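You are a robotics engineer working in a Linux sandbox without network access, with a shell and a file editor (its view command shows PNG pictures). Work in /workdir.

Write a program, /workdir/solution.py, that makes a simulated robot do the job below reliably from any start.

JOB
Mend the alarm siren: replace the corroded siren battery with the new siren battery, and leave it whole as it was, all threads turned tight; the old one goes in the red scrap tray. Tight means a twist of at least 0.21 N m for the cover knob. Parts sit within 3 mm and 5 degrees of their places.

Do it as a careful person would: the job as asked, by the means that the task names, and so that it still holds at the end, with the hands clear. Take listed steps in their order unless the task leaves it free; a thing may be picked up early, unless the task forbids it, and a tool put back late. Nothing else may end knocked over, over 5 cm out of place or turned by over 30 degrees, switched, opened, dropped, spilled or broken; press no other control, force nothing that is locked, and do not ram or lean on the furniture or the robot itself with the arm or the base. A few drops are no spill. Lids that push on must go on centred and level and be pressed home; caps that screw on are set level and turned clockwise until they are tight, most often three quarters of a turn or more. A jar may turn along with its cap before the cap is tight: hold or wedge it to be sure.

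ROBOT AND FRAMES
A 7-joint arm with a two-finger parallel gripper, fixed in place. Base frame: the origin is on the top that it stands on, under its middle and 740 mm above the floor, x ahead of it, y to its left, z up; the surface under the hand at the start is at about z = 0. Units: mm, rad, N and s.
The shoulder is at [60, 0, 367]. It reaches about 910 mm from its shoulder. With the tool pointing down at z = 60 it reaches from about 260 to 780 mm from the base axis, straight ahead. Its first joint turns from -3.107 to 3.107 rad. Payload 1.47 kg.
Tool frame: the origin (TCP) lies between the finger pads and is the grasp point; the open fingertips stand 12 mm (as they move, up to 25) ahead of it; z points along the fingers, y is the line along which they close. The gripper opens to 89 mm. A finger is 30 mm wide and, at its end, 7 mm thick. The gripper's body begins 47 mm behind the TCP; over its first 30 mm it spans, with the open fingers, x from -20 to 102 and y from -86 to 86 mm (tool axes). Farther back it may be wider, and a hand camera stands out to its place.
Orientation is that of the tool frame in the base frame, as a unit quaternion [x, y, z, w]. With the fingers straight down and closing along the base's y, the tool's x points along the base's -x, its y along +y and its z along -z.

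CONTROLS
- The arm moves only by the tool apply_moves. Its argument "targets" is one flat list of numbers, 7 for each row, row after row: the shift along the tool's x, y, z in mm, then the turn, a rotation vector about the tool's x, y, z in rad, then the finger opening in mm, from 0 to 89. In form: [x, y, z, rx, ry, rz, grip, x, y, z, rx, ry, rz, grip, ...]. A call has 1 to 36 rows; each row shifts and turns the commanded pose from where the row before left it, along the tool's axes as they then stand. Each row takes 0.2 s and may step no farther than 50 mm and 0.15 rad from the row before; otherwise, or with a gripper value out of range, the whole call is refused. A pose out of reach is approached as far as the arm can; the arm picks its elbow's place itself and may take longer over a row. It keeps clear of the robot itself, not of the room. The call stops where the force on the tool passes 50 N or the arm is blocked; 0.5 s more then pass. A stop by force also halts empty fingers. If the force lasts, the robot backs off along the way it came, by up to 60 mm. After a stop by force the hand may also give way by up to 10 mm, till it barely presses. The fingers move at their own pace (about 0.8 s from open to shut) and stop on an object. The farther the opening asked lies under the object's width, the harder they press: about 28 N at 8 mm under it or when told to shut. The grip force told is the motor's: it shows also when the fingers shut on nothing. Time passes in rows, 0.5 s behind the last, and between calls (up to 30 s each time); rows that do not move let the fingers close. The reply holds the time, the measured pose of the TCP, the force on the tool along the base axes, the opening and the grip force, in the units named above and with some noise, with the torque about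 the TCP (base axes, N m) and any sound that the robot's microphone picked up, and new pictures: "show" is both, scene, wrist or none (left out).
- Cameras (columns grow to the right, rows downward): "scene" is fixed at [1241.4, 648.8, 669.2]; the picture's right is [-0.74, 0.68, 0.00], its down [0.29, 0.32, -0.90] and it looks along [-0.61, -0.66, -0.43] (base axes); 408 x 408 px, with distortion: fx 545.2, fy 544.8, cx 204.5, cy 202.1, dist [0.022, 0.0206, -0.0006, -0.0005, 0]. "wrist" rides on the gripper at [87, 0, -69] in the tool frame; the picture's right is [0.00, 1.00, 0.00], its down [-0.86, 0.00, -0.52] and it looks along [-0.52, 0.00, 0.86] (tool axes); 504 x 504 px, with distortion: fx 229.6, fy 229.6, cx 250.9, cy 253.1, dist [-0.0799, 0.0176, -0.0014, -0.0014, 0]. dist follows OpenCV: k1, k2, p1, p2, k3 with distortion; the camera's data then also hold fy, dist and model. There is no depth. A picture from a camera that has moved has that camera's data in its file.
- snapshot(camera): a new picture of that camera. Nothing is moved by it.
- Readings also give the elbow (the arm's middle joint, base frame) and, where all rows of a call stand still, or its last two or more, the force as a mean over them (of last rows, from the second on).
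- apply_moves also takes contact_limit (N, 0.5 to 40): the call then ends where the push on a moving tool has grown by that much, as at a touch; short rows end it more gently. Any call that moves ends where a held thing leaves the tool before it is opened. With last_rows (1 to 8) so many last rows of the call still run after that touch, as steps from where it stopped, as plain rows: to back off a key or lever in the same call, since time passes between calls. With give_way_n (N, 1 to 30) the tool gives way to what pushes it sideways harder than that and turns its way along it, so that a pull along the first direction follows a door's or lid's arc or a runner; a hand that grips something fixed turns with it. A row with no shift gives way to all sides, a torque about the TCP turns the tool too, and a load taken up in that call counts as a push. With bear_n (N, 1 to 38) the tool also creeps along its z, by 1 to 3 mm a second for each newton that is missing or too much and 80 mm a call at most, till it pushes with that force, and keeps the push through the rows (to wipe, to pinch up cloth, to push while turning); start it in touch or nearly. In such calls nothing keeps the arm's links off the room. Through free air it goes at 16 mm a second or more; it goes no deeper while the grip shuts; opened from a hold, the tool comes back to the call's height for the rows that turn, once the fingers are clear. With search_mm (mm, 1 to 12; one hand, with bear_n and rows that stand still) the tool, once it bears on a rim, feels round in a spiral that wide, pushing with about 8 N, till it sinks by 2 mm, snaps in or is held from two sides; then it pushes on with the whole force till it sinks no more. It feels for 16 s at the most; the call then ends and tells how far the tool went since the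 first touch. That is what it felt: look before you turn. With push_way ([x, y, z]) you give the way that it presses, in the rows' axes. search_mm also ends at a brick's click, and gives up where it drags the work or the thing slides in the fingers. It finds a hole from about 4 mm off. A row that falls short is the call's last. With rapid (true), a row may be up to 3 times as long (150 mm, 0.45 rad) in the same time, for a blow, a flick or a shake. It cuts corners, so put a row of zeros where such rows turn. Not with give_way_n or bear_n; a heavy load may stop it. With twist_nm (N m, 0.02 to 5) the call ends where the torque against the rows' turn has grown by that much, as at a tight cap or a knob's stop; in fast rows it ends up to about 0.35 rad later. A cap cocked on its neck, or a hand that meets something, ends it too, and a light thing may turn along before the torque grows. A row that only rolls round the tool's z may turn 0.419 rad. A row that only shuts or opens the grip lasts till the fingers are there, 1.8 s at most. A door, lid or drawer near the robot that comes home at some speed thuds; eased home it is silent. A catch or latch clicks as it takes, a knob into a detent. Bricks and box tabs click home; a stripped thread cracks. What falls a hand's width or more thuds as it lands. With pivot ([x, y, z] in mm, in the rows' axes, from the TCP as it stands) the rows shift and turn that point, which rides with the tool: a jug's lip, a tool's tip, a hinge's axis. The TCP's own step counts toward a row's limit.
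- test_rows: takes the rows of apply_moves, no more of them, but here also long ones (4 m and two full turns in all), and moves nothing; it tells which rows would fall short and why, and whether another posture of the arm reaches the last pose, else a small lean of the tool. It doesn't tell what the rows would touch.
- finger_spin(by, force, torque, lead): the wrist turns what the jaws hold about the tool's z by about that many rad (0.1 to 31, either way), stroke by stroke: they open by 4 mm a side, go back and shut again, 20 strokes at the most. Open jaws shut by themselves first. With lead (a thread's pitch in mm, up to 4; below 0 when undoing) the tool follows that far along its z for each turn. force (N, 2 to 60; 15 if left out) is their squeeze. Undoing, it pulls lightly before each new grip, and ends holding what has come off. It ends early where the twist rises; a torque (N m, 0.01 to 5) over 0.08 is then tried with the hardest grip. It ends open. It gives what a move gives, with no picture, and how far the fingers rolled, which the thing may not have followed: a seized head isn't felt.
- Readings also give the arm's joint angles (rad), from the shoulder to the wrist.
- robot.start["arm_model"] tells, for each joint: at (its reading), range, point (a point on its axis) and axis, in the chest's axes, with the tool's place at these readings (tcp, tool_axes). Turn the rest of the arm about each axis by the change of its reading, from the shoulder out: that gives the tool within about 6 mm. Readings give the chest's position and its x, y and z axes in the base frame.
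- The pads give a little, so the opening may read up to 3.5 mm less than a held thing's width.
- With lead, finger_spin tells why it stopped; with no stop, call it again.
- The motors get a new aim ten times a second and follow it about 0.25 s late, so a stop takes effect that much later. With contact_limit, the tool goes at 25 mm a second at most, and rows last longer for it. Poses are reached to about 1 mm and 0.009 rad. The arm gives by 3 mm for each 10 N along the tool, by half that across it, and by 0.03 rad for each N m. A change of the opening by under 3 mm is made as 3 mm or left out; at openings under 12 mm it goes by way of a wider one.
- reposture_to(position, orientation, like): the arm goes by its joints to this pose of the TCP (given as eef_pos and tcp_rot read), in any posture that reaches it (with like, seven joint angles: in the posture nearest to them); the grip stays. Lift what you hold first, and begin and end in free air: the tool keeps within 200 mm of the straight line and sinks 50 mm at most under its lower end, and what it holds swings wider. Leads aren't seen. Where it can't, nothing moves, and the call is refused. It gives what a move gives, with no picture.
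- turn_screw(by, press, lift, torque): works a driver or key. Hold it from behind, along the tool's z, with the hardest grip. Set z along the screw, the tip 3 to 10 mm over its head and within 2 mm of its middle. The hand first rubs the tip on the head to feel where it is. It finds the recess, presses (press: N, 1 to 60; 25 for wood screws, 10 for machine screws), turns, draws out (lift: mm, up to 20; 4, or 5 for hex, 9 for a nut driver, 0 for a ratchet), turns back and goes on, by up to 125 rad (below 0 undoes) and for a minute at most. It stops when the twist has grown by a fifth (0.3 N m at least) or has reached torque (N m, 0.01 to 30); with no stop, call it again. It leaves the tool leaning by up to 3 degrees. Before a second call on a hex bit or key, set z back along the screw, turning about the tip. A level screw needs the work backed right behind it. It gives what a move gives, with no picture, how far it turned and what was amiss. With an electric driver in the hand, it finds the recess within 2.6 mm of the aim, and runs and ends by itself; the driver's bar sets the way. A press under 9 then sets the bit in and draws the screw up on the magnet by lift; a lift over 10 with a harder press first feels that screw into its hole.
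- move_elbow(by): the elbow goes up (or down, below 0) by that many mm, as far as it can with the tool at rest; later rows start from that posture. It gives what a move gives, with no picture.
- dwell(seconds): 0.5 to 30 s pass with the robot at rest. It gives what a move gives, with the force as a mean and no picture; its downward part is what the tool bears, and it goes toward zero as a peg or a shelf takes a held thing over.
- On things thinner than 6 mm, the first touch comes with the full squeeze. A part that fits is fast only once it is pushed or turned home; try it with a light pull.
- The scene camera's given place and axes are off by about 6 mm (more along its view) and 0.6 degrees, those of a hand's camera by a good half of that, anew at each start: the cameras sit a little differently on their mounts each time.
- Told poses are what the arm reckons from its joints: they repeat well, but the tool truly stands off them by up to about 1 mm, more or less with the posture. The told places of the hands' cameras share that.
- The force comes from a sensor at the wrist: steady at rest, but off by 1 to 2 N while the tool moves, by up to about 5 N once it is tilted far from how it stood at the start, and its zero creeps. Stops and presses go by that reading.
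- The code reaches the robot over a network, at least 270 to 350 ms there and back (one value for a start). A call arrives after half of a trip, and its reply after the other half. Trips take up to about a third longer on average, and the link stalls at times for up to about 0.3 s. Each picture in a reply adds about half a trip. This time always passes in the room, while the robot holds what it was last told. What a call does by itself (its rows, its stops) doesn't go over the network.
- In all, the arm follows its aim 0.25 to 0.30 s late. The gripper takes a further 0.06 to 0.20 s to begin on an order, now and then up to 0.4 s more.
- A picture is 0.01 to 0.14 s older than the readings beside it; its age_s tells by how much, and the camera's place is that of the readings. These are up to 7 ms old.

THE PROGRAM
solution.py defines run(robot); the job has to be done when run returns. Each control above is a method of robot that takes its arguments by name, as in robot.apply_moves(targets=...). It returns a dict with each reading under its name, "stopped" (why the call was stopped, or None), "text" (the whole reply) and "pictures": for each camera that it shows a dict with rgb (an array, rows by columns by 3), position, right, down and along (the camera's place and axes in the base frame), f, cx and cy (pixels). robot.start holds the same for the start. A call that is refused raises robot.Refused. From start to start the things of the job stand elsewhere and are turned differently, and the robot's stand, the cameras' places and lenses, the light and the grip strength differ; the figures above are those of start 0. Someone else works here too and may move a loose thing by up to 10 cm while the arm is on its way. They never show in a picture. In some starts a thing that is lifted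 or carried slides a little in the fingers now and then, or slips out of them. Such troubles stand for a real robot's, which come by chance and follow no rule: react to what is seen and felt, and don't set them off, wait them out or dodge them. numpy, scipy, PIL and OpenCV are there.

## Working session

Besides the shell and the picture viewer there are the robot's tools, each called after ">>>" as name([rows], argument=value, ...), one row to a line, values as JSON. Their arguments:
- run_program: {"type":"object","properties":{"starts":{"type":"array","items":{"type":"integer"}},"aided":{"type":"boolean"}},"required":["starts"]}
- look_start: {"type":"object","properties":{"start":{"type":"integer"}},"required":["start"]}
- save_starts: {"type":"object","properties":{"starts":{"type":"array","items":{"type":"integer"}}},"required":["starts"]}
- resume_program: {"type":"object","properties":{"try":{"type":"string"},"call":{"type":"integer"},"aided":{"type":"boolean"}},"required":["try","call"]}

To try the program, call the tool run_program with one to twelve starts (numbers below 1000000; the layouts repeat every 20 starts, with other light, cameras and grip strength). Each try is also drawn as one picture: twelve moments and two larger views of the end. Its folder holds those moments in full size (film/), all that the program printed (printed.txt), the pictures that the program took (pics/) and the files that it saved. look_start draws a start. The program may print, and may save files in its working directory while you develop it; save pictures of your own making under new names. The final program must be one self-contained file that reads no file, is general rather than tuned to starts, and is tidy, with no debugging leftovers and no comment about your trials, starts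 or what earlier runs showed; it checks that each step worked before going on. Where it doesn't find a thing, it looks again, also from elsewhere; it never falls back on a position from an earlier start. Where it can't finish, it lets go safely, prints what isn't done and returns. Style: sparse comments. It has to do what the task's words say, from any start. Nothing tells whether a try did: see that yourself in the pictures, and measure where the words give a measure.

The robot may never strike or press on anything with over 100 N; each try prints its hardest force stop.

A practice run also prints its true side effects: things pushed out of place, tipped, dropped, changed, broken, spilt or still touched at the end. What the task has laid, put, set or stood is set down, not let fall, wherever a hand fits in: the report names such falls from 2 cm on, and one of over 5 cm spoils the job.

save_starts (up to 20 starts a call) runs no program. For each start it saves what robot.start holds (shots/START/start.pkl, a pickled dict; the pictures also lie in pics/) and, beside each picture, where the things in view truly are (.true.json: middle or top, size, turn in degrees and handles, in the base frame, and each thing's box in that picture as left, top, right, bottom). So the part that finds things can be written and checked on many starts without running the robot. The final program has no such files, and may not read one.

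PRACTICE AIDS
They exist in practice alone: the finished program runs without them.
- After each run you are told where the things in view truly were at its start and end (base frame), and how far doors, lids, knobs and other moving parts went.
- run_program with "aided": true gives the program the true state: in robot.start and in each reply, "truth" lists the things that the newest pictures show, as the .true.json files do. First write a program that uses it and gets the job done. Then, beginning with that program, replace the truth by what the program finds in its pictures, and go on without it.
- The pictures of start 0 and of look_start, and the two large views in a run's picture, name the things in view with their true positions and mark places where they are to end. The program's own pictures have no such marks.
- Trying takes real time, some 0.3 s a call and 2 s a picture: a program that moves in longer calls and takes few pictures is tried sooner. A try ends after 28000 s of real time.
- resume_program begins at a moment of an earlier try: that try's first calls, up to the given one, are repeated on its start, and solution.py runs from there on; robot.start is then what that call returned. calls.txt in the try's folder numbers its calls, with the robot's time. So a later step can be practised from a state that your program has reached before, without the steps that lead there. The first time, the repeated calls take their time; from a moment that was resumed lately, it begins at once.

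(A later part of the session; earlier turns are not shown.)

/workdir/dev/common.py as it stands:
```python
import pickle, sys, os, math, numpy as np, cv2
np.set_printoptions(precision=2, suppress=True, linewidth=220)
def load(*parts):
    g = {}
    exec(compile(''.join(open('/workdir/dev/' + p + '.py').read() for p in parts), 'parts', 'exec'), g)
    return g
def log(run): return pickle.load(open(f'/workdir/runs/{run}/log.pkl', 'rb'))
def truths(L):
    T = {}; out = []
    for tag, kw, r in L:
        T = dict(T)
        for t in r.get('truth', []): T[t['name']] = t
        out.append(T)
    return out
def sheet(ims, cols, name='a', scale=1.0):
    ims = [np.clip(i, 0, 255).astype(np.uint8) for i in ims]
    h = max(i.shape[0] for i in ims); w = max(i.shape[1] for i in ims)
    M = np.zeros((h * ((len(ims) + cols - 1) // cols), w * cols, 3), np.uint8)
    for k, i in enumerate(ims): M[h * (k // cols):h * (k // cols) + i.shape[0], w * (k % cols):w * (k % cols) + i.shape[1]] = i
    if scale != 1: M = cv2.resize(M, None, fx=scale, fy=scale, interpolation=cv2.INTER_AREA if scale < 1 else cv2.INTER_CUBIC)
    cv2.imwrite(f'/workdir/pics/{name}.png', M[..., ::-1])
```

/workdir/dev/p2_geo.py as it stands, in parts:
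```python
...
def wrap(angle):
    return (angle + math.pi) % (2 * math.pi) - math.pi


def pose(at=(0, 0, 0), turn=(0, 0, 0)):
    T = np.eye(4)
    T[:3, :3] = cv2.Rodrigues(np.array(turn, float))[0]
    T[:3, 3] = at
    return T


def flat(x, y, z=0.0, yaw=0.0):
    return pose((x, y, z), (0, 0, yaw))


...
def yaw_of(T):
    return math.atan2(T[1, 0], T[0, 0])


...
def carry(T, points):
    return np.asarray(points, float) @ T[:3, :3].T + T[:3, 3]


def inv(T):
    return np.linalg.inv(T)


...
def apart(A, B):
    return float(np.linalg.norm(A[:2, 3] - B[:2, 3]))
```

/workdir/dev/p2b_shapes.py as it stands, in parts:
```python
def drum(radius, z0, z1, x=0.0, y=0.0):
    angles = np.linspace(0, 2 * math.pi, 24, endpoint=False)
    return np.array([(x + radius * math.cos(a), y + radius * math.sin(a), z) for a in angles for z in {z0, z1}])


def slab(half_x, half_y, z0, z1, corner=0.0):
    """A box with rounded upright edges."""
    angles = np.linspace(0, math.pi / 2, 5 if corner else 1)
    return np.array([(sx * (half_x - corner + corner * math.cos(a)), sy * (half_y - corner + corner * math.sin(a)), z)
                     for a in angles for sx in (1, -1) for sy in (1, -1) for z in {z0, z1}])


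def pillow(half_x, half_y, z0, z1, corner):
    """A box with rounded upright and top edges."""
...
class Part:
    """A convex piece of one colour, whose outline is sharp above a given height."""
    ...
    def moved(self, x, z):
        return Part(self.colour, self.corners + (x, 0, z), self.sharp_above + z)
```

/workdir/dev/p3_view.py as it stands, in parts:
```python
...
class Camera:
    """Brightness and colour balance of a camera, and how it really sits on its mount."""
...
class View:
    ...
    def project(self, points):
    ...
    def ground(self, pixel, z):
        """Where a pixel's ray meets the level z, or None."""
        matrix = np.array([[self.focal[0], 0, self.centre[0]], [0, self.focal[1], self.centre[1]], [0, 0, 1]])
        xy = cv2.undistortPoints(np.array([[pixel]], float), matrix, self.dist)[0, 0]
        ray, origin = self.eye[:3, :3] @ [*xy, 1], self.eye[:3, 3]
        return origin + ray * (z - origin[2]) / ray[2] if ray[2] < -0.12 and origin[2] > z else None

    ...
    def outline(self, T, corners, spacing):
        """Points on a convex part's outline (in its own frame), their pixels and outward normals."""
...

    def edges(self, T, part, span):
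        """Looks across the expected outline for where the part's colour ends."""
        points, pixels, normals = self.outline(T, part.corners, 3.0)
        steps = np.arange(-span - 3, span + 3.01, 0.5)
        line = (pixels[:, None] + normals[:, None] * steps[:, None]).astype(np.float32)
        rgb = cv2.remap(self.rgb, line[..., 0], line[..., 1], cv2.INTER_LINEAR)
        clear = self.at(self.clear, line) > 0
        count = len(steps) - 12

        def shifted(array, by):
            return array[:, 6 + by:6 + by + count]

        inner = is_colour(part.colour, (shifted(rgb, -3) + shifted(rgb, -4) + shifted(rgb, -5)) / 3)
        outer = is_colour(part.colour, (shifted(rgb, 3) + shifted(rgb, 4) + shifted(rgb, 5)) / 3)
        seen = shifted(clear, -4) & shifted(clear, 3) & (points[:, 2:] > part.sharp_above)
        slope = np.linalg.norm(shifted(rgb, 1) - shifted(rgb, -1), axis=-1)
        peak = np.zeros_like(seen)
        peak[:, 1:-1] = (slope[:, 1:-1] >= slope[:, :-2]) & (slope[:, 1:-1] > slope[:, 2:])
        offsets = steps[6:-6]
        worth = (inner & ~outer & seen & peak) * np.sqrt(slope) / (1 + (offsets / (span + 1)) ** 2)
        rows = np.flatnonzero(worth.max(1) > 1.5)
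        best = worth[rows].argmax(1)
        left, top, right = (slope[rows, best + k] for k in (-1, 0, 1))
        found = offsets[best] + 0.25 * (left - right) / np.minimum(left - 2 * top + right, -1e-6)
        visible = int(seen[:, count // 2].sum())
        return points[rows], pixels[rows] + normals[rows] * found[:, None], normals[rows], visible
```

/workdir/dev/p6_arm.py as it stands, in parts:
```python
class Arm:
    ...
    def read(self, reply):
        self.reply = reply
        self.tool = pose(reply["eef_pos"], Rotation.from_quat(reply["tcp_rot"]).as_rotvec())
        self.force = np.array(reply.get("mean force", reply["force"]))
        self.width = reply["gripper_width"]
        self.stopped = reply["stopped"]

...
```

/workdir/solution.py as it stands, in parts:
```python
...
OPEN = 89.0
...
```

View /workdir/pics/b.png

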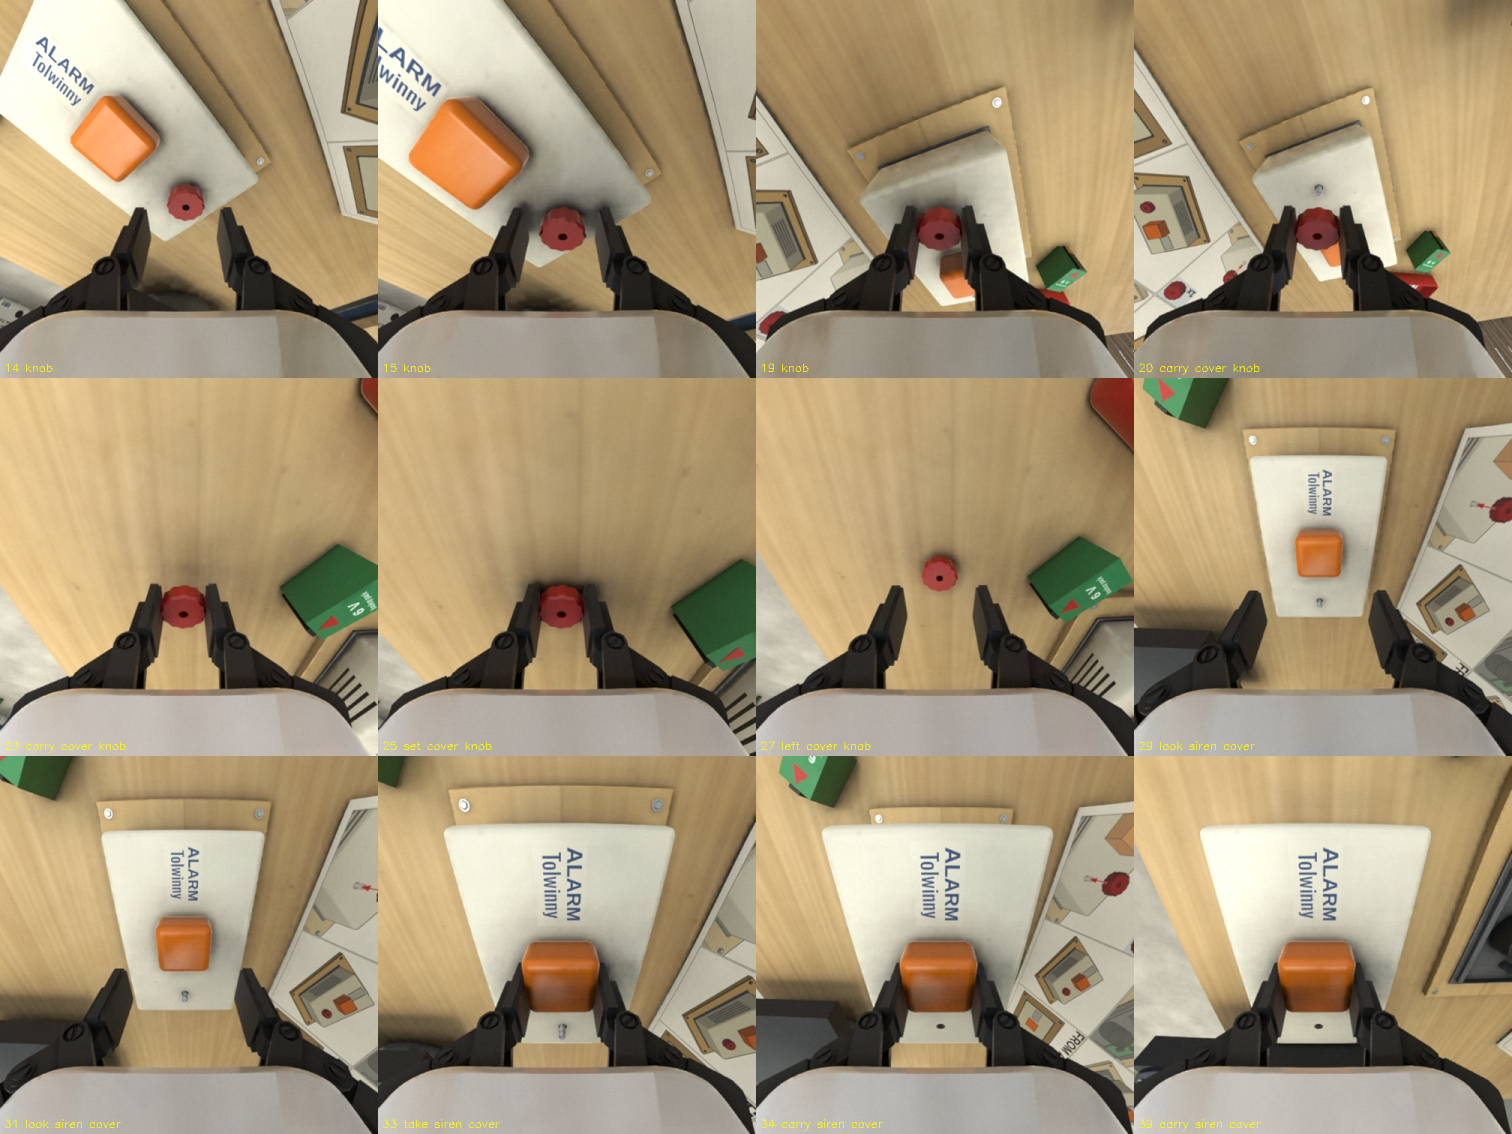

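View /workdir/pics/c.png

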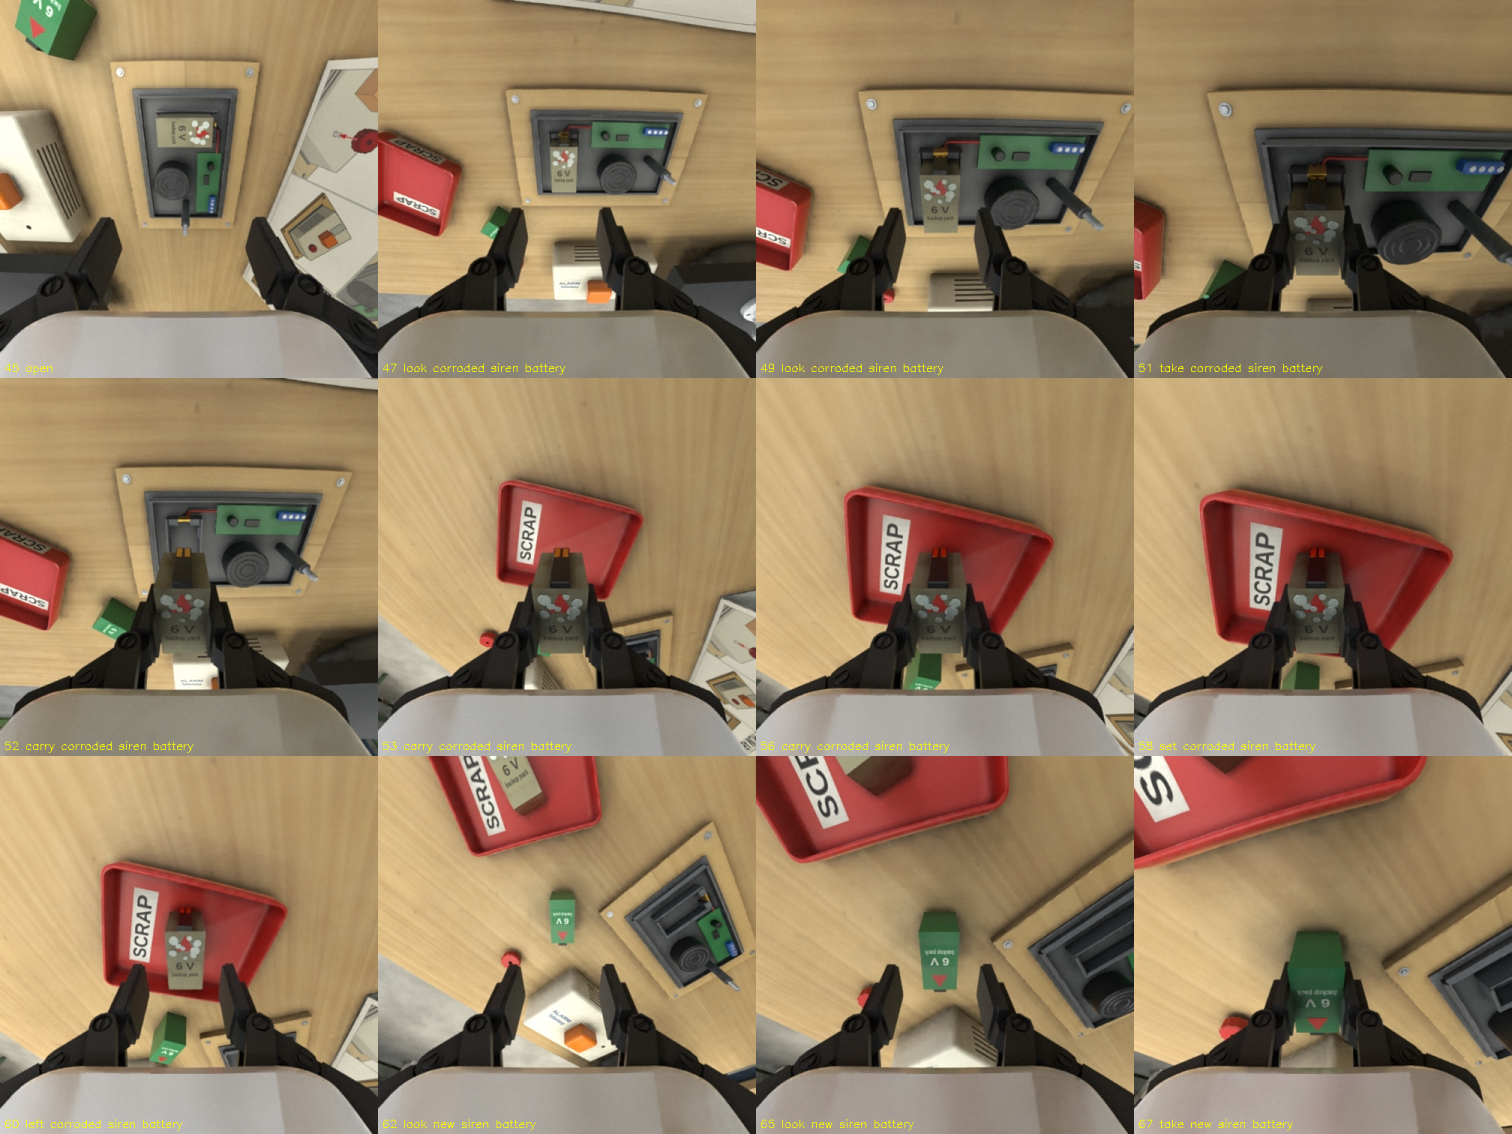

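View /workdir/pics/a.png

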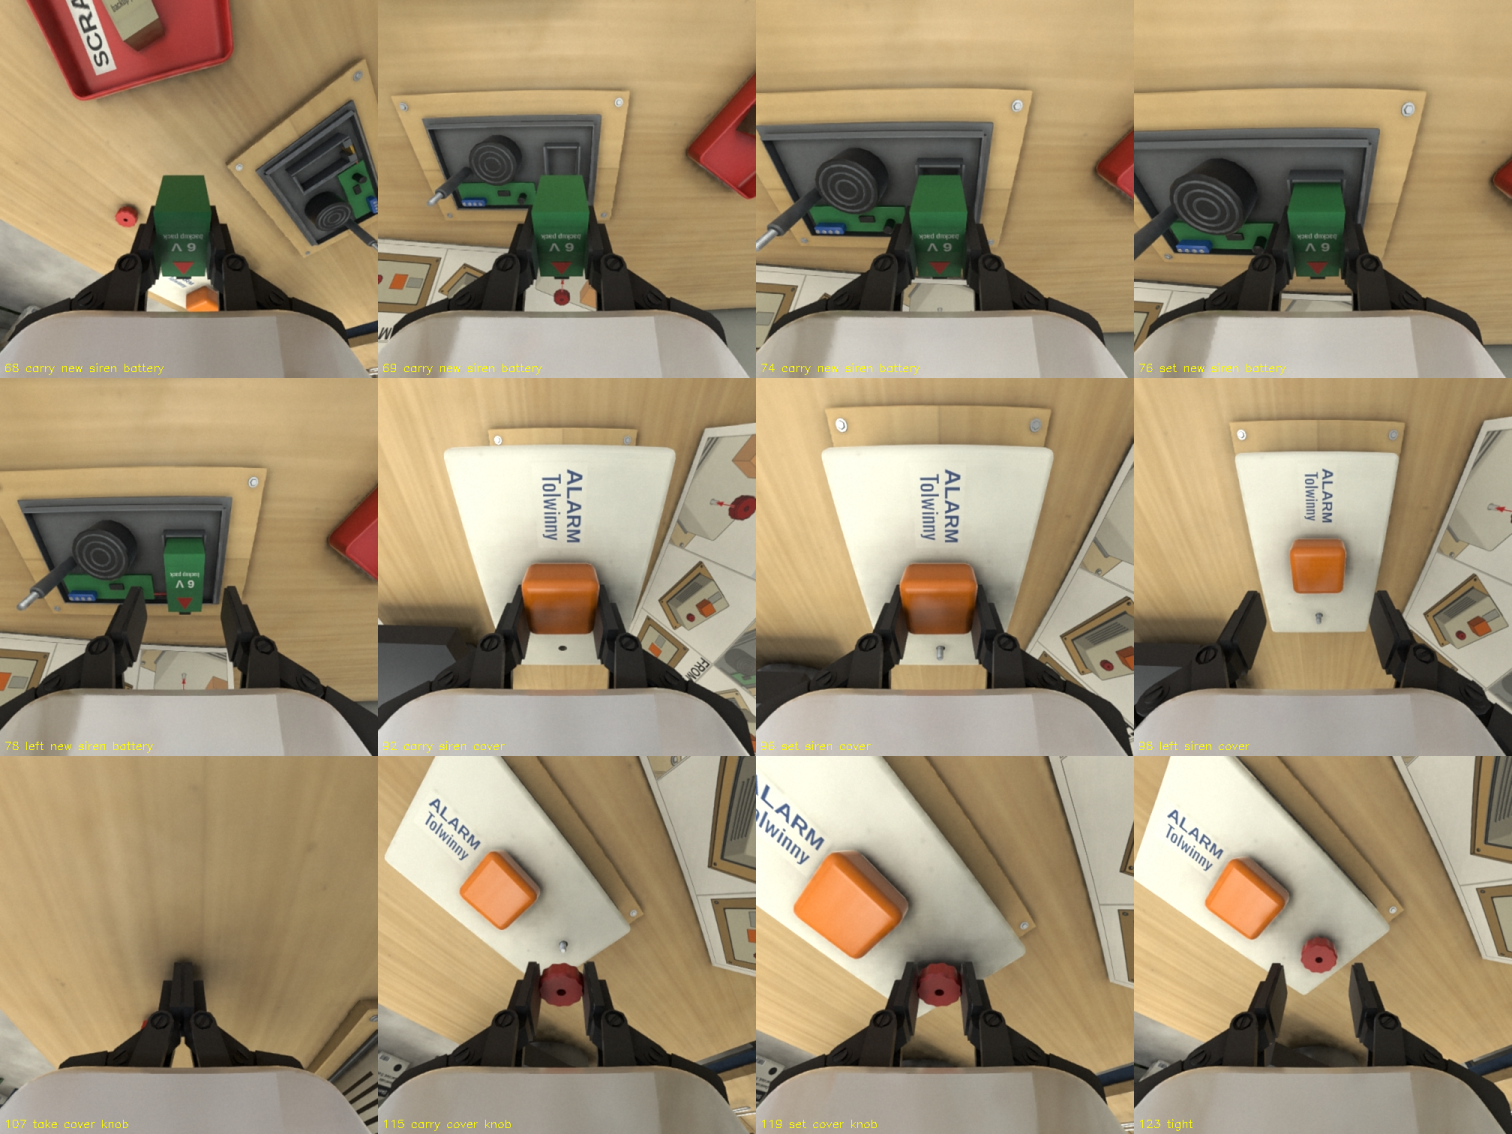

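```bash
cd /workdir/dev; cat > t6.py <<'E'
from common import *
import json
globals().update(load('p0_head', 'k_tmp', 'p2_geo'))
ims=[]
for s in range(20):
    T={}
    for c in ('scene','wrist'):
        j=json.load(open(f'../shots/{s}/pics/000_{c}.true.json'))
        j=j if isinstance(j,list) else j.get('things',j)
        for t in j: T[t['name']]=t
    if s==0:
        for t in T.values(): print(t)
    c=T['siren cover']; S=flat(*c['centre'][:2],0,math.radians(c['yaw']))
    out=[]
    for n,t in T.items():
        if n in('siren cover','cover knob'):continue
        p=t.get('centre',t.get('top')); out.append('%s %s %s'%(n[:7],carry(inv(S),p)[:2].round().astype(int).tolist(), round(math.degrees(wrap(math.radians(t['yaw']-c['yaw'])))) if 'yaw' in t else ''))
    print(s,[int(v) for v in c['centre'][:2]],int(c['yaw']),'robot',carry(inv(S),(60,0,0))[:2].round(),out)
    ims.append(pickle.load(open(f'../shots/{s}/start.pkl','rb'))['pictures']['scene']['rgb'])
sheet(ims,5,scale=0.75)
E
python3 t6.py
```

```text
{'name': 'new siren battery', 'centre': [597.0, -183.0, 22.0], 'size': [30.0, 62.0, 44.0], 'yaw': -51.0, 'tilt': 0, 'foot_top_z': [0.0, 44.0], 'box': [226, 234, 256, 271]}
{'name': 'siren cover', 'centre': [400.0, -210.0, 59.0], 'size': [190.0, 120.0, 86.0], 'yaw': 180.0, 'tilt': 0, 'foot_top_z': [16.0, 102.0], 'box': [170, 83, 263, 218]}
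{'name': 'cover knob', 'centre': [338.0, -210.0, 85.0], 'size': [32.0, 32.0, 18.0], 'yaw': 180.0, 'tilt': 0, 'foot_top_z': [76.0, 93.0], 'box': [204, 96, 229, 124]}
{'name': 'scrap', 'top': [740.0, -210.0, 4.0], 'size': [114.0, 144.0], 'yaw': 180.0}
{'name': 'leaflet', 'centre': [343.0, -475.0, 133.0], 'size': [420.0, 193.0, 265.0], 'yaw': -164.0, 'tilt': 0, 'foot_top_z': [0.0, 265.0], 'box': [-11, -9, 177, 336]}
0 [400, -210] 180 robot [ 340. -210.] ['new sir [-197, -27] 129', 'scrap [-340, 0] 0', 'leaflet [57, 265] 16']
1 [450, -260] 180 robot [ 390. -260.] ['new sir [-106, -189] 30', 'scrap [-272, -24] -165', 'leaflet [-72, 259] 17']
2 [250, -310] 180 robot [ 190. -310.] ['new sir [-305, -144] 10', 'scrap [-231, 15] -113', 'red scr [-231, 15] -113', 'leaflet [-111, 318] -1']
3 [310, 350] -90 robot [ 350. -250.] ['new sir [-158, -124] -133', 'scrap [-298, -53] 150', 'red scr [-298, -53] 150']
4 [250, -210] 180 robot [ 190. -210.] ['new sir [-216, -30] -82', 'scrap [-340, 0] 0', 'leaflet [38, 249] 5', 'red scr [-340, 0] 0']
5 [396, 170] -135 robot [ 358. -117.] ['new sir [-192, -139] -29', 'scrap [-339, 0] 0', 'leaflet [-3, 307] -4', 'red scr [-339, 0] 0']
6 [450, -310] 180 robot [ 390. -310.] ['new sir [-215, 47] -43', 'scrap [-340, 0] 0']
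7 [450, -260] 180 robot [ 390. -260.] ['new sir [-229, 16] 62', 'scrap [-232, -153] 158', 'leaflet [-40, 253] -11']
8 [450, -310] 180 robot [ 390. -310.] ['new sir [-174, -29] -162', 'scrap [-340, 0] 0']
9 [350, -310] 180 robot [ 290. -310.] ['new sir [-194, -15] 68', 'scrap [-340, 0] 0']
10 [537, 99] -135 robot [ 407. -267.] ['new sir [-123, -188] -42', 'scrap [-260, -52] -174', 'leaflet [-34, 240] 5']
11 [350, -310] 180 robot [ 290. -310.] ['new sir [-221, 18] -50', 'scrap [-340, 0] 0', 'leaflet [73, 278] 9']
12 [400, -210] 180 robot [ 340. -210.] ['new sir [-136, -176] 100', 'scrap [-340, 0] 0', 'leaflet [55, 223] -14']
13 [300, -310] 180 robot [ 240. -310.] ['new sir [-149, -174] 3', 'scrap [-340, 0] 0', 'leaflet [110, 258] -8', 'red scr [-340, 0] 0']
14 [300, -310] 180 robot [ 240. -310.] ['new sir [-201, 46] 70', 'scrap [-340, 0] 0', 'leaflet [35, 299] 8']
15 [300, -210] 180 robot [ 240. -210.] ['new sir [-241, -134] -43', 'scrap [-340, 0] 0']
16 [400, -210] 180 robot [ 340. -210.] ['new sir [-205, 8] 71', 'scrap [-340, 0] 0', 'leaflet [-46, 243] 15']
17 [350, -260] 180 robot [ 290. -260.] ['new sir [-174, -63] 179', 'scrap [-340, 0] 0', 'leaflet [14, 267] 15']
18 [350, -310] 180 robot [ 290. -310.] ['new sir [-180, -95] -59', 'scrap [-293, -24] 2', 'leaflet [22, 299] 6']
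19 [350, -310] 180 robot [ 290. -310.] ['new sir [-191, 24] 21', 'scrap [-340, 0] 0', 'leaflet [18, 277] -2']
```

View /workdir/pics/a.png

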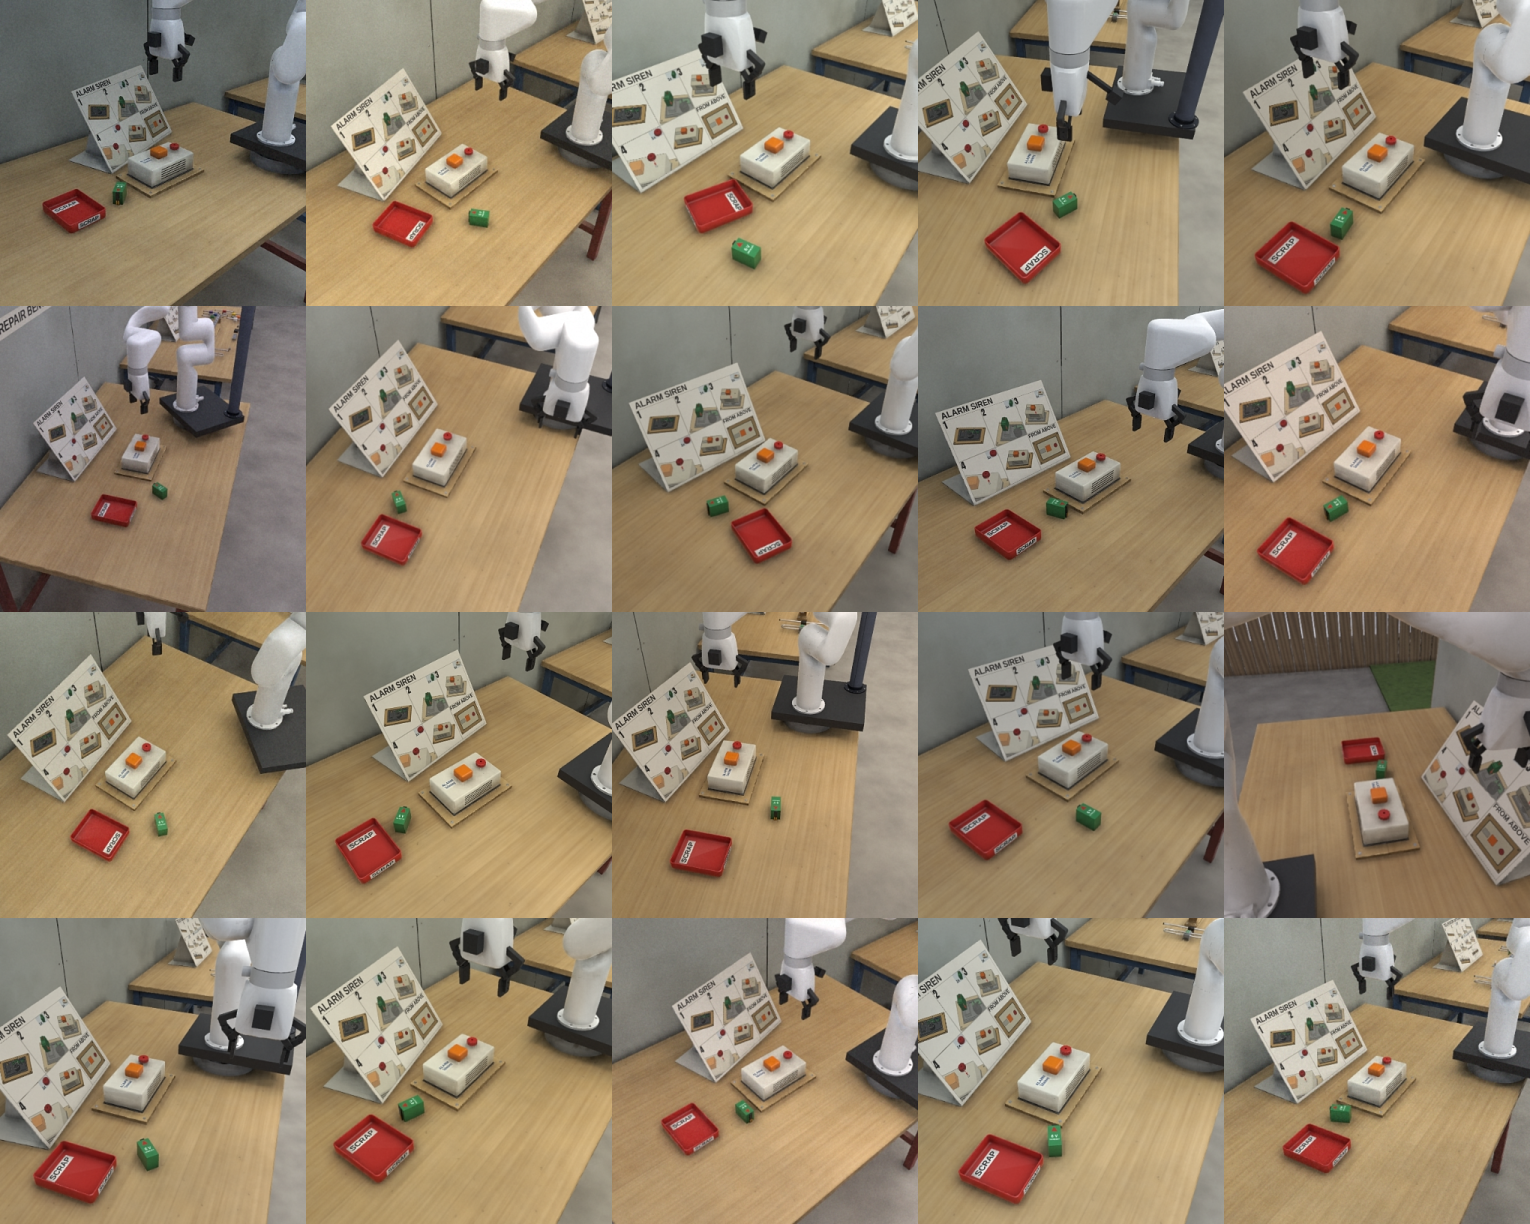

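```bash
cd /workdir/dev; python3 - <<'E'
from common import *
for s in range(0,20,2):
    p=pickle.load(open(f'../shots/{s}/start.pkl','rb'))['pictures']
    print(s,[ (round(p[c]['f']),np.round(p[c].get('dist',[]),3).tolist(),p[c]['rgb'].shape[0]) for c in p])
L=log('012_start3')
for i,(t,k,r) in enumerate(L):
    if k.get('call')=='finger_spin': print(i,k,r['stopped'],r.get('fingers rolled'),r['eef_pos'],r['gripper_width'],r['finger_force'],r['torque'])
print(L[122][2]['text'])
print(L[122][2].keys())
E
grep -h "left the tool" ../runs/012_*/trace.txt | cut -c1-330; grep -h "search" ../runs/012_*/trace.txt | cut -c1-330
```

```text
0 [(545, [0.022, 0.021, -0.001, -0.0, 0.0], 408), (230, [-0.08, 0.018, -0.001, -0.001, 0.0], 504)]
2 [(457, [0.022, 0.021, -0.001, -0.0, 0.0], 408), (230, [-0.08, 0.018, -0.001, -0.001, 0.0], 504)]
4 [(494, [0.022, 0.021, -0.001, -0.0, 0.0], 408), (230, [-0.08, 0.018, -0.001, -0.001, 0.0], 504)]
6 [(545, [0.022, 0.021, -0.001, -0.0, 0.0], 408), (230, [-0.08, 0.018, -0.001, -0.001, 0.0], 504)]
8 [(545, [0.022, 0.021, -0.001, -0.0, 0.0], 408), (230, [-0.08, 0.018, -0.001, -0.001, 0.0], 504)]
10 [(545, [0.022, 0.021, -0.001, -0.0, 0.0], 408), (230, [-0.08, 0.018, -0.001, -0.001, 0.0], 504)]
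12 [(545, [0.022, 0.021, -0.001, -0.0, 0.0], 408), (230, [-0.08, 0.018, -0.001, -0.001, 0.0], 504)]
14 [(408, [0.022, 0.021, -0.001, -0.0, 0.0], 408), (230, [-0.08, 0.018, -0.001, -0.001, 0.0], 504)]
16 [(457, [0.022, 0.021, -0.001, -0.0, 0.0], 408), (230, [-0.08, 0.018, -0.001, -0.001, 0.0], 504)]
18 [(517, [0.022, 0.021, -0.001, -0.0, 0.0], 408), (230, [-0.08, 0.018, -0.001, -0.001, 0.0], 504)]
16 {'by': -28, 'force': 20, 'lead': -1.0, 'call': 'finger_spin'} None -16.057 [309.7, 287.8, 105.2] 47.6 0.1 [-0.01, 0.02, 0.01]
17 {'by': -28, 'force': 20, 'lead': -1.0, 'call': 'finger_spin'} None -15.708 [309.9, 287.9, 107.7] 47.6 0.0 [-0.05, 0.05, 0.0]
18 {'by': -28, 'force': 20, 'lead': -1.0, 'call': 'finger_spin'} it has come off its thread and is still held -6.283 [309.6, 287.3, 114.4] 31.6 27.7 [0.0, 0.07, 0.0]
120 {'by': 31, 'force': 20, 'lead': 1.0, 'torque': 0.3, 'call': 'finger_spin'} None 18.326 [309.9, 287.4, 105.1] 47.3 0.0 [-0.06, 0.05, -0.01]
121 {'by': 31, 'force': 20, 'lead': 1.0, 'torque': 0.3, 'call': 'finger_spin'} None 15.882 [310.1, 286.8, 102.4] 46.7 0.0 [-0.03, 0.02, -0.01]
122 {'by': 31, 'force': 20, 'lead': 1.0, 'torque': 0.3, 'call': 'finger_spin'} the twist at the wrist rose to the torque asked for 3.176 [310.4, 288.0, 101.7] 46.4 0.1 [-0.09, 0.03, -0.01]
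time_s: 564.5
eef_pos: [310.4, 288.0, 101.7]
tcp_rot: [0.926, 0.378, -0.003, -0.002]
force: [0.3, 0.6, -0.5]
mean force: [0.41, 0.54, -0.25]
torque: [-0.09, 0.03, -0.01]
gripper_width: 46.4
finger_force: 0.1
joint angles: [0.456, 0.232, 0.363, 2.564, -0.211, 0.372, 0.23]
elbow: [154.8, 67.0, 641.1]
chest position: [0.2, 0.1, 366.9]
chest axes: [[1.0, 0.0, 0.0], [0.0, 1.0, 0.0], [0.0, 0.0, 1.0]]
fingers rolled: 3.176
strokes: 4
stopped: the twist at the wrist rose to the torque asked for
dict_keys(['stopped', 'text', 'time_s', 'eef_pos', 'tcp_rot', 'force', 'mean force', 'torque', 'gripper_width', 'finger_force', 'joint angles', 'elbow', 'chest position', 'chest axes', 'fingers rolled', 'strokes', 'truth', 'pictures'])
87 carry siren cover t353 [389.7, 58.5, 162.5] yaw0.1 [-0.0, 0.006] F [-0.2, 0.0, -0.2] Tz 0.0 w 0.0 13.2 j7 0.019 {'show': 'wrist'}  stopped in row 4: the held thing left the tool; the commanded pose is now the measured one | new[505, -262, 38]/-180/0 sir[390, 59, 43]/179/0 cov[670, -80, 9]/26/0 cor[705, -230, 26]/-110/0
109 set cover knob t412 [350.9, 126.1, 107.4] yaw24.2 [0.011, -0.002] F [-3.2, 0.0, 18.0] Tz 0.03 w 29.6 27.5 j7 0.12 {'bear_n': 6, 'search_mm': 3}   | new[437, 207, 38]/-135/0 sir[397, 170, 59]/-135/0 cov[352, 126, 91]/-134/0 cor[621, 397, 26]/-55/0 red[636, 410, 15]/-135/0
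113 set cover knob t413 [387.5, -308.5, 107.9] yaw-43.7 [-0.0, -0.017] F [-1.0, -2.1, 4.2] Tz 0.0 w 31.3 27.5 j7 0.604 {'bear_n': 6, 'search_mm': 3}   | new[504, -312, 38]/180/0 sir[451, -310, 59]/180/0 cov[388, -310, 91]/-8/1 cor[782, -308, 26]/-113/0 red[790, -310, 15]/180/0
```

```bash
cd /workdir/dev; cat > p4_things.py <<'E'
class Thing:
    """A model whose first part is searched for, and whose marks tell its ends apart.

    Its frame lies in the middle of its underside. The fingers close along y, with the TCP at grip.
    """

    def __init__(self, name, parts, marks=(), turns=24, grip=(0, 0, 0), width=0.0, opening=OPEN):
        self.name, self.parts, self.marks, self.turns = name, list(parts), list(marks), turns
        self.grip, self.width, self.opening = np.array(grip, float), width, opening
        self.corners = np.vstack([part.corners for part in parts])
        self.middle = (parts[0].corners.min(0) + parts[0].corners.max(0)) / 2
        self.radius = np.linalg.norm(self.corners[:, :2], axis=1).max()


def battery(name, colour):
    arrow = Part("red", np.array([(12.0, -7, 44), (12, 7, 44), (26, 0, 44)]))
    return Thing(name, [Part(colour, slab(29, 15, 0, 44))], [arrow], grip=(0, 0, 43), width=30, opening=55)


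KNOB = Thing("cover knob", [Part("red", drum(15.5, 0, 16.6), 12)], [Part("black", drum(3, 18.3, 18.3))],
             turns=1, grip=(0, 0, 26.5), width=32, opening=52)
COVER = Thing("siren cover", [Part("orange", pillow(21.4, 21.4, 60, 86, 4.5), 78).moved(-10, 0),
                              Part("white", pillow(94.4, 59.4, 0, 60, 2.2), 52)],
              turns=36, grip=(-10, 0, 86), width=44, opening=75)
OLD = battery("corroded battery", "olive")
NEW = battery("new battery", "green")
TRAY = Thing("scrap tray", [Part("red", slab(60, 75, 0, 30, 8))], turns=36)

COVER_SEAT, KNOB_SEAT, KNOB_START = flat(0, 0, 16), flat(62, 0, 76), flat(62, 0, 82)
SCREWS = [Part("steel", drum(4.24, 14, 14, x, y)) for x in (-113.9, 113.9) for y in (-73.9, 73.9)]
SIREN = Thing("siren", [part.moved(0, 16) for part in COVER.parts]
              + [part.moved(62, 76) for part in KNOB.parts + KNOB.marks] + SCREWS, turns=36)
BASE_SHAPES = [slab(124, 84, 0, 14), slab(95, 60, 14, 45), drum(8, 14, 88, 62)]


E
cat > p5_fit.py <<'E'
RESTING = np.array([30, 30, 0, 0, 0, 1.0])
LOOSE = np.array([30, 30, 30, 0.2, 0.2, 1.0])


def refine(views, T, parts, slack, spans=(6, 3, 2), about=None, camera=None):
    """Fits a pose to the edges in the views. Slack is how far each of its six values may stray.

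    With a camera, the place of that camera on its mount is fitted as well.
    """
    about = pose(carry(T, parts[0].corners).mean(0)) if about is None else about
    slack = np.append(slack, np.array([4, 4, 4, 0.01, 0.01, 0.01]) * (camera is not None))
    free, local = np.flatnonzero(slack), inv(about) @ T

    def placed(u):
        change = np.zeros(12)
        change[free] = u * slack[free]
        if camera is not None:
            camera.mount = camera.told @ pose(change[6:9], change[9:])
        return about @ pose(change[:3], change[3:6]) @ local

    def misses(u, found):
        now = placed(u)
        return np.concatenate([u] + [np.sum((view.project(carry(now, points)) - pixels) * normals, 1)
                                     for view, points, pixels, normals in found])

    u = np.zeros(len(free))
    for span in spans:
        now = placed(u)
        found = [(view, *map(np.vstack, zip(*(view.edges(now, part, span)[:3] for part in parts)))) for view in views]
        u = least_squares(misses, u, args=(found,), loss="soft_l1", f_scale=0.4, max_nfev=10).x
    return placed(u)


def match(views, T, parts):
    """The share of a model's outline, as far as it is in sight, that lies on edges of its colours."""
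    hits = visible = 0
    for view in views:
        for part in parts:
            points, pixels, _, count = view.edges(T, part, 2)
            hits += np.sum(np.linalg.norm(view.project(carry(T, points)) - pixels, axis=1) < 1.5)
            visible += count
    return hits / max(visible, 12)


def filled(views, T, parts):
    return float(np.mean([view.fill(T, part) for view in views for part in parts]))


def facing(views, thing, T):
    """The same place, with the thing's ends the way that its marks show."""
    if not thing.marks or thing.turns == 1:
        return T
    return max((T, T @ flat(0, 0, 0, math.pi)), key=lambda U: filled(views, U, thing.marks))


def spots(views, thing, levels):
    """Where the thing's key colour shows in about the right size; those that the views agree on come first."""
    key = thing.parts[0]
    blobs = [view.blobs(key.colour) for view in views]

    def vote(view, patches, at):
        size = max(view.area(key.corners - thing.middle + at), 1.0)
        return max((math.exp(-np.sum((view.project(at) - pixel) ** 2) / (0.2 * size) - math.log(area / size) ** 2)
                    for pixel, area in patches), default=0.0)

    found = []
    for view, patches in zip(views, blobs):
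        for pixel, area in patches:
            for level in levels:
                at = view.ground(pixel, level + thing.middle[2])
                if at is not None and np.linalg.norm(at[:2]) < 1000 and vote(view, [(pixel, area)], at) > 0.15:
                    found.append((sum(vote(v, p, at) for v, p in zip(views, blobs)), at))
    kept = []
    for _, at in sorted(found, key=lambda entry: -entry[0]):
        if all(np.linalg.norm(at - other) > 25 for other in kept):
            kept.append(at)
    return kept[:5]


def locate(views, thing, levels=(0,), slack=RESTING):
    """The thing's likeliest pose and how well that matches, with no idea of its place beforehand."""
    best = None, 0.0
    for at in spots(views, thing, levels):
        guesses = [flat(*at, yaw) @ pose(-thing.middle) for yaw in np.arange(thing.turns) * 2 * math.pi / thing.turns]
        guesses.sort(key=lambda T: -filled(views, T, thing.parts[:3]))
        for guess in guesses[:3]:
            T = refine(views, guess, thing.parts, slack, (8, 5, 3, 2))
            best = max(best, (T, match(views, T, thing.parts)), key=lambda entry: entry[1])
    return (None, 0.0) if best[0] is None else (facing(views, thing, best[0]), best[1])


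E
python3 - <<'E'
s=open('p3_view.py').read()
s=s.replace('''    def edges(self, T, part, span):''','''    def fill(self, T, part):
        """The share of a part's expected patch that has its colour, less that share just outside it."""
        _, pixels, normals = self.outline(T, part.corners, 6.0)
        middle, mask = pixels.mean(0), self.mask(part.colour)
        inside = np.vstack([middle + f * (pixels - middle) for f in (0.35, 0.65, 0.85)])
        outside = middle + 1.12 * (pixels - middle) + 1.5 * normals
        inner, outer = (self.at(mask, p).sum() / max(self.at(self.clear, p).sum(), len(p) / 3) for p in (inside, outside))
        return inner - outer

    def edges(self, T, part, span):''')
open('p3_view.py','w').write(s)
E
cat > t7.py <<'E'
from common import *
import json, time
globals().update(load('p0_head', 'k_tmp', 'p2_geo', 'p2b_shapes', 'p3_view','p4_things','p5_fit'))
def tool(r): return pose(r['eef_pos'], Rotation.from_quat(r['tcp_rot']).as_rotvec())
for s in range(20):
    T={}
    for c in ('scene','wrist'):
        j=json.load(open(f'../shots/{s}/pics/000_{c}.true.json'))
        for t in (j if isinstance(j,list) else j.get('things',j)): T[t['name']]=t
    c=T['siren cover']; S=flat(*c['centre'][:2],0,math.radians(c['yaw']))
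    st=pickle.load(open(f'../shots/{s}/start.pkl','rb')); P=st['pictures']; out=[]
    t0=time.time()
    for v in (View(P['scene'],Camera(P['scene'])), View(P['wrist'],Camera(P['wrist'],tool(st)),tool(st),st['gripper_width'])):
        U,m=locate([v],SIREN)
        out.append('None' if U is None else '%s %4.0f m%.2f'%((inv(S)@U)[:2,3].round(),math.degrees(yaw_of(inv(S)@U)),m))
    print(s,out,round(time.time()-t0,1))
E
python3 t7.py
```

```text
0 ['[ 9. 29.]    0 m0.30', '[ 0. -1.]   -0 m0.92'] 0.3
1 ['[  8. -36.]   -1 m0.45', '[ 1. -2.]   -0 m0.88'] 0.3
2 ['[10. 12.]    0 m0.48', '[-3. -4.]   -0 m1.00'] 0.3
3 ['[-1. -4.]    0 m0.42', '[ 4. -3.]    0 m0.71'] 0.3
4 ['[-12.  -7.]   -1 m0.58', '[3. 1.]   -0 m0.93'] 0.3
5 ['[-1.  9.]    0 m0.33', '[0. 2.]   -0 m0.65'] 0.3
6 ['[-1. -3.]    1 m0.42', '[-3.  4.]    0 m0.62'] 0.3
7 ['[-0. 16.]    1 m0.38', '[4. 1.]    0 m0.76'] 0.3
8 ['[-8. -1.]    0 m0.37', '[-0.  1.]    0 m0.81'] 0.3
9 ['[10. -3.]   -0 m0.57', 'None'] 0.2
10 ['[ -2. -11.]   -0 m0.44', '[-1. -1.]    0 m0.84'] 0.5
11 ['[-9. -0.]    1 m0.52', '[-1.  6.]   -0 m0.68'] 0.5
12 ['[-20.  -8.]   -0 m0.42', '[-2.  3.]   -0 m0.89'] 0.5
13 ['[24. 27.]    1 m0.47', '[4. 5.]    0 m0.91'] 0.3
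14 ['[-4.  7.]   -0 m0.73', '[117. 389.]   57 m0.12'] 0.3
15 ['[ -9. -10.]   -0 m0.44', 'None'] 0.2
16 ['[ 7. 12.]   -0 m0.49', '[6. 3.]   -0 m0.65'] 0.3
17 ['[22. 26.]    0 m0.43', '[4. 2.]    0 m0.85'] 0.4
18 ['[22. 13.]   -0 m0.46', '[0. 4.]    0 m0.85'] 0.3
19 ['[-2. 10.]    1 m0.40', '[3. 3.]    0 m0.90'] 0.3
```

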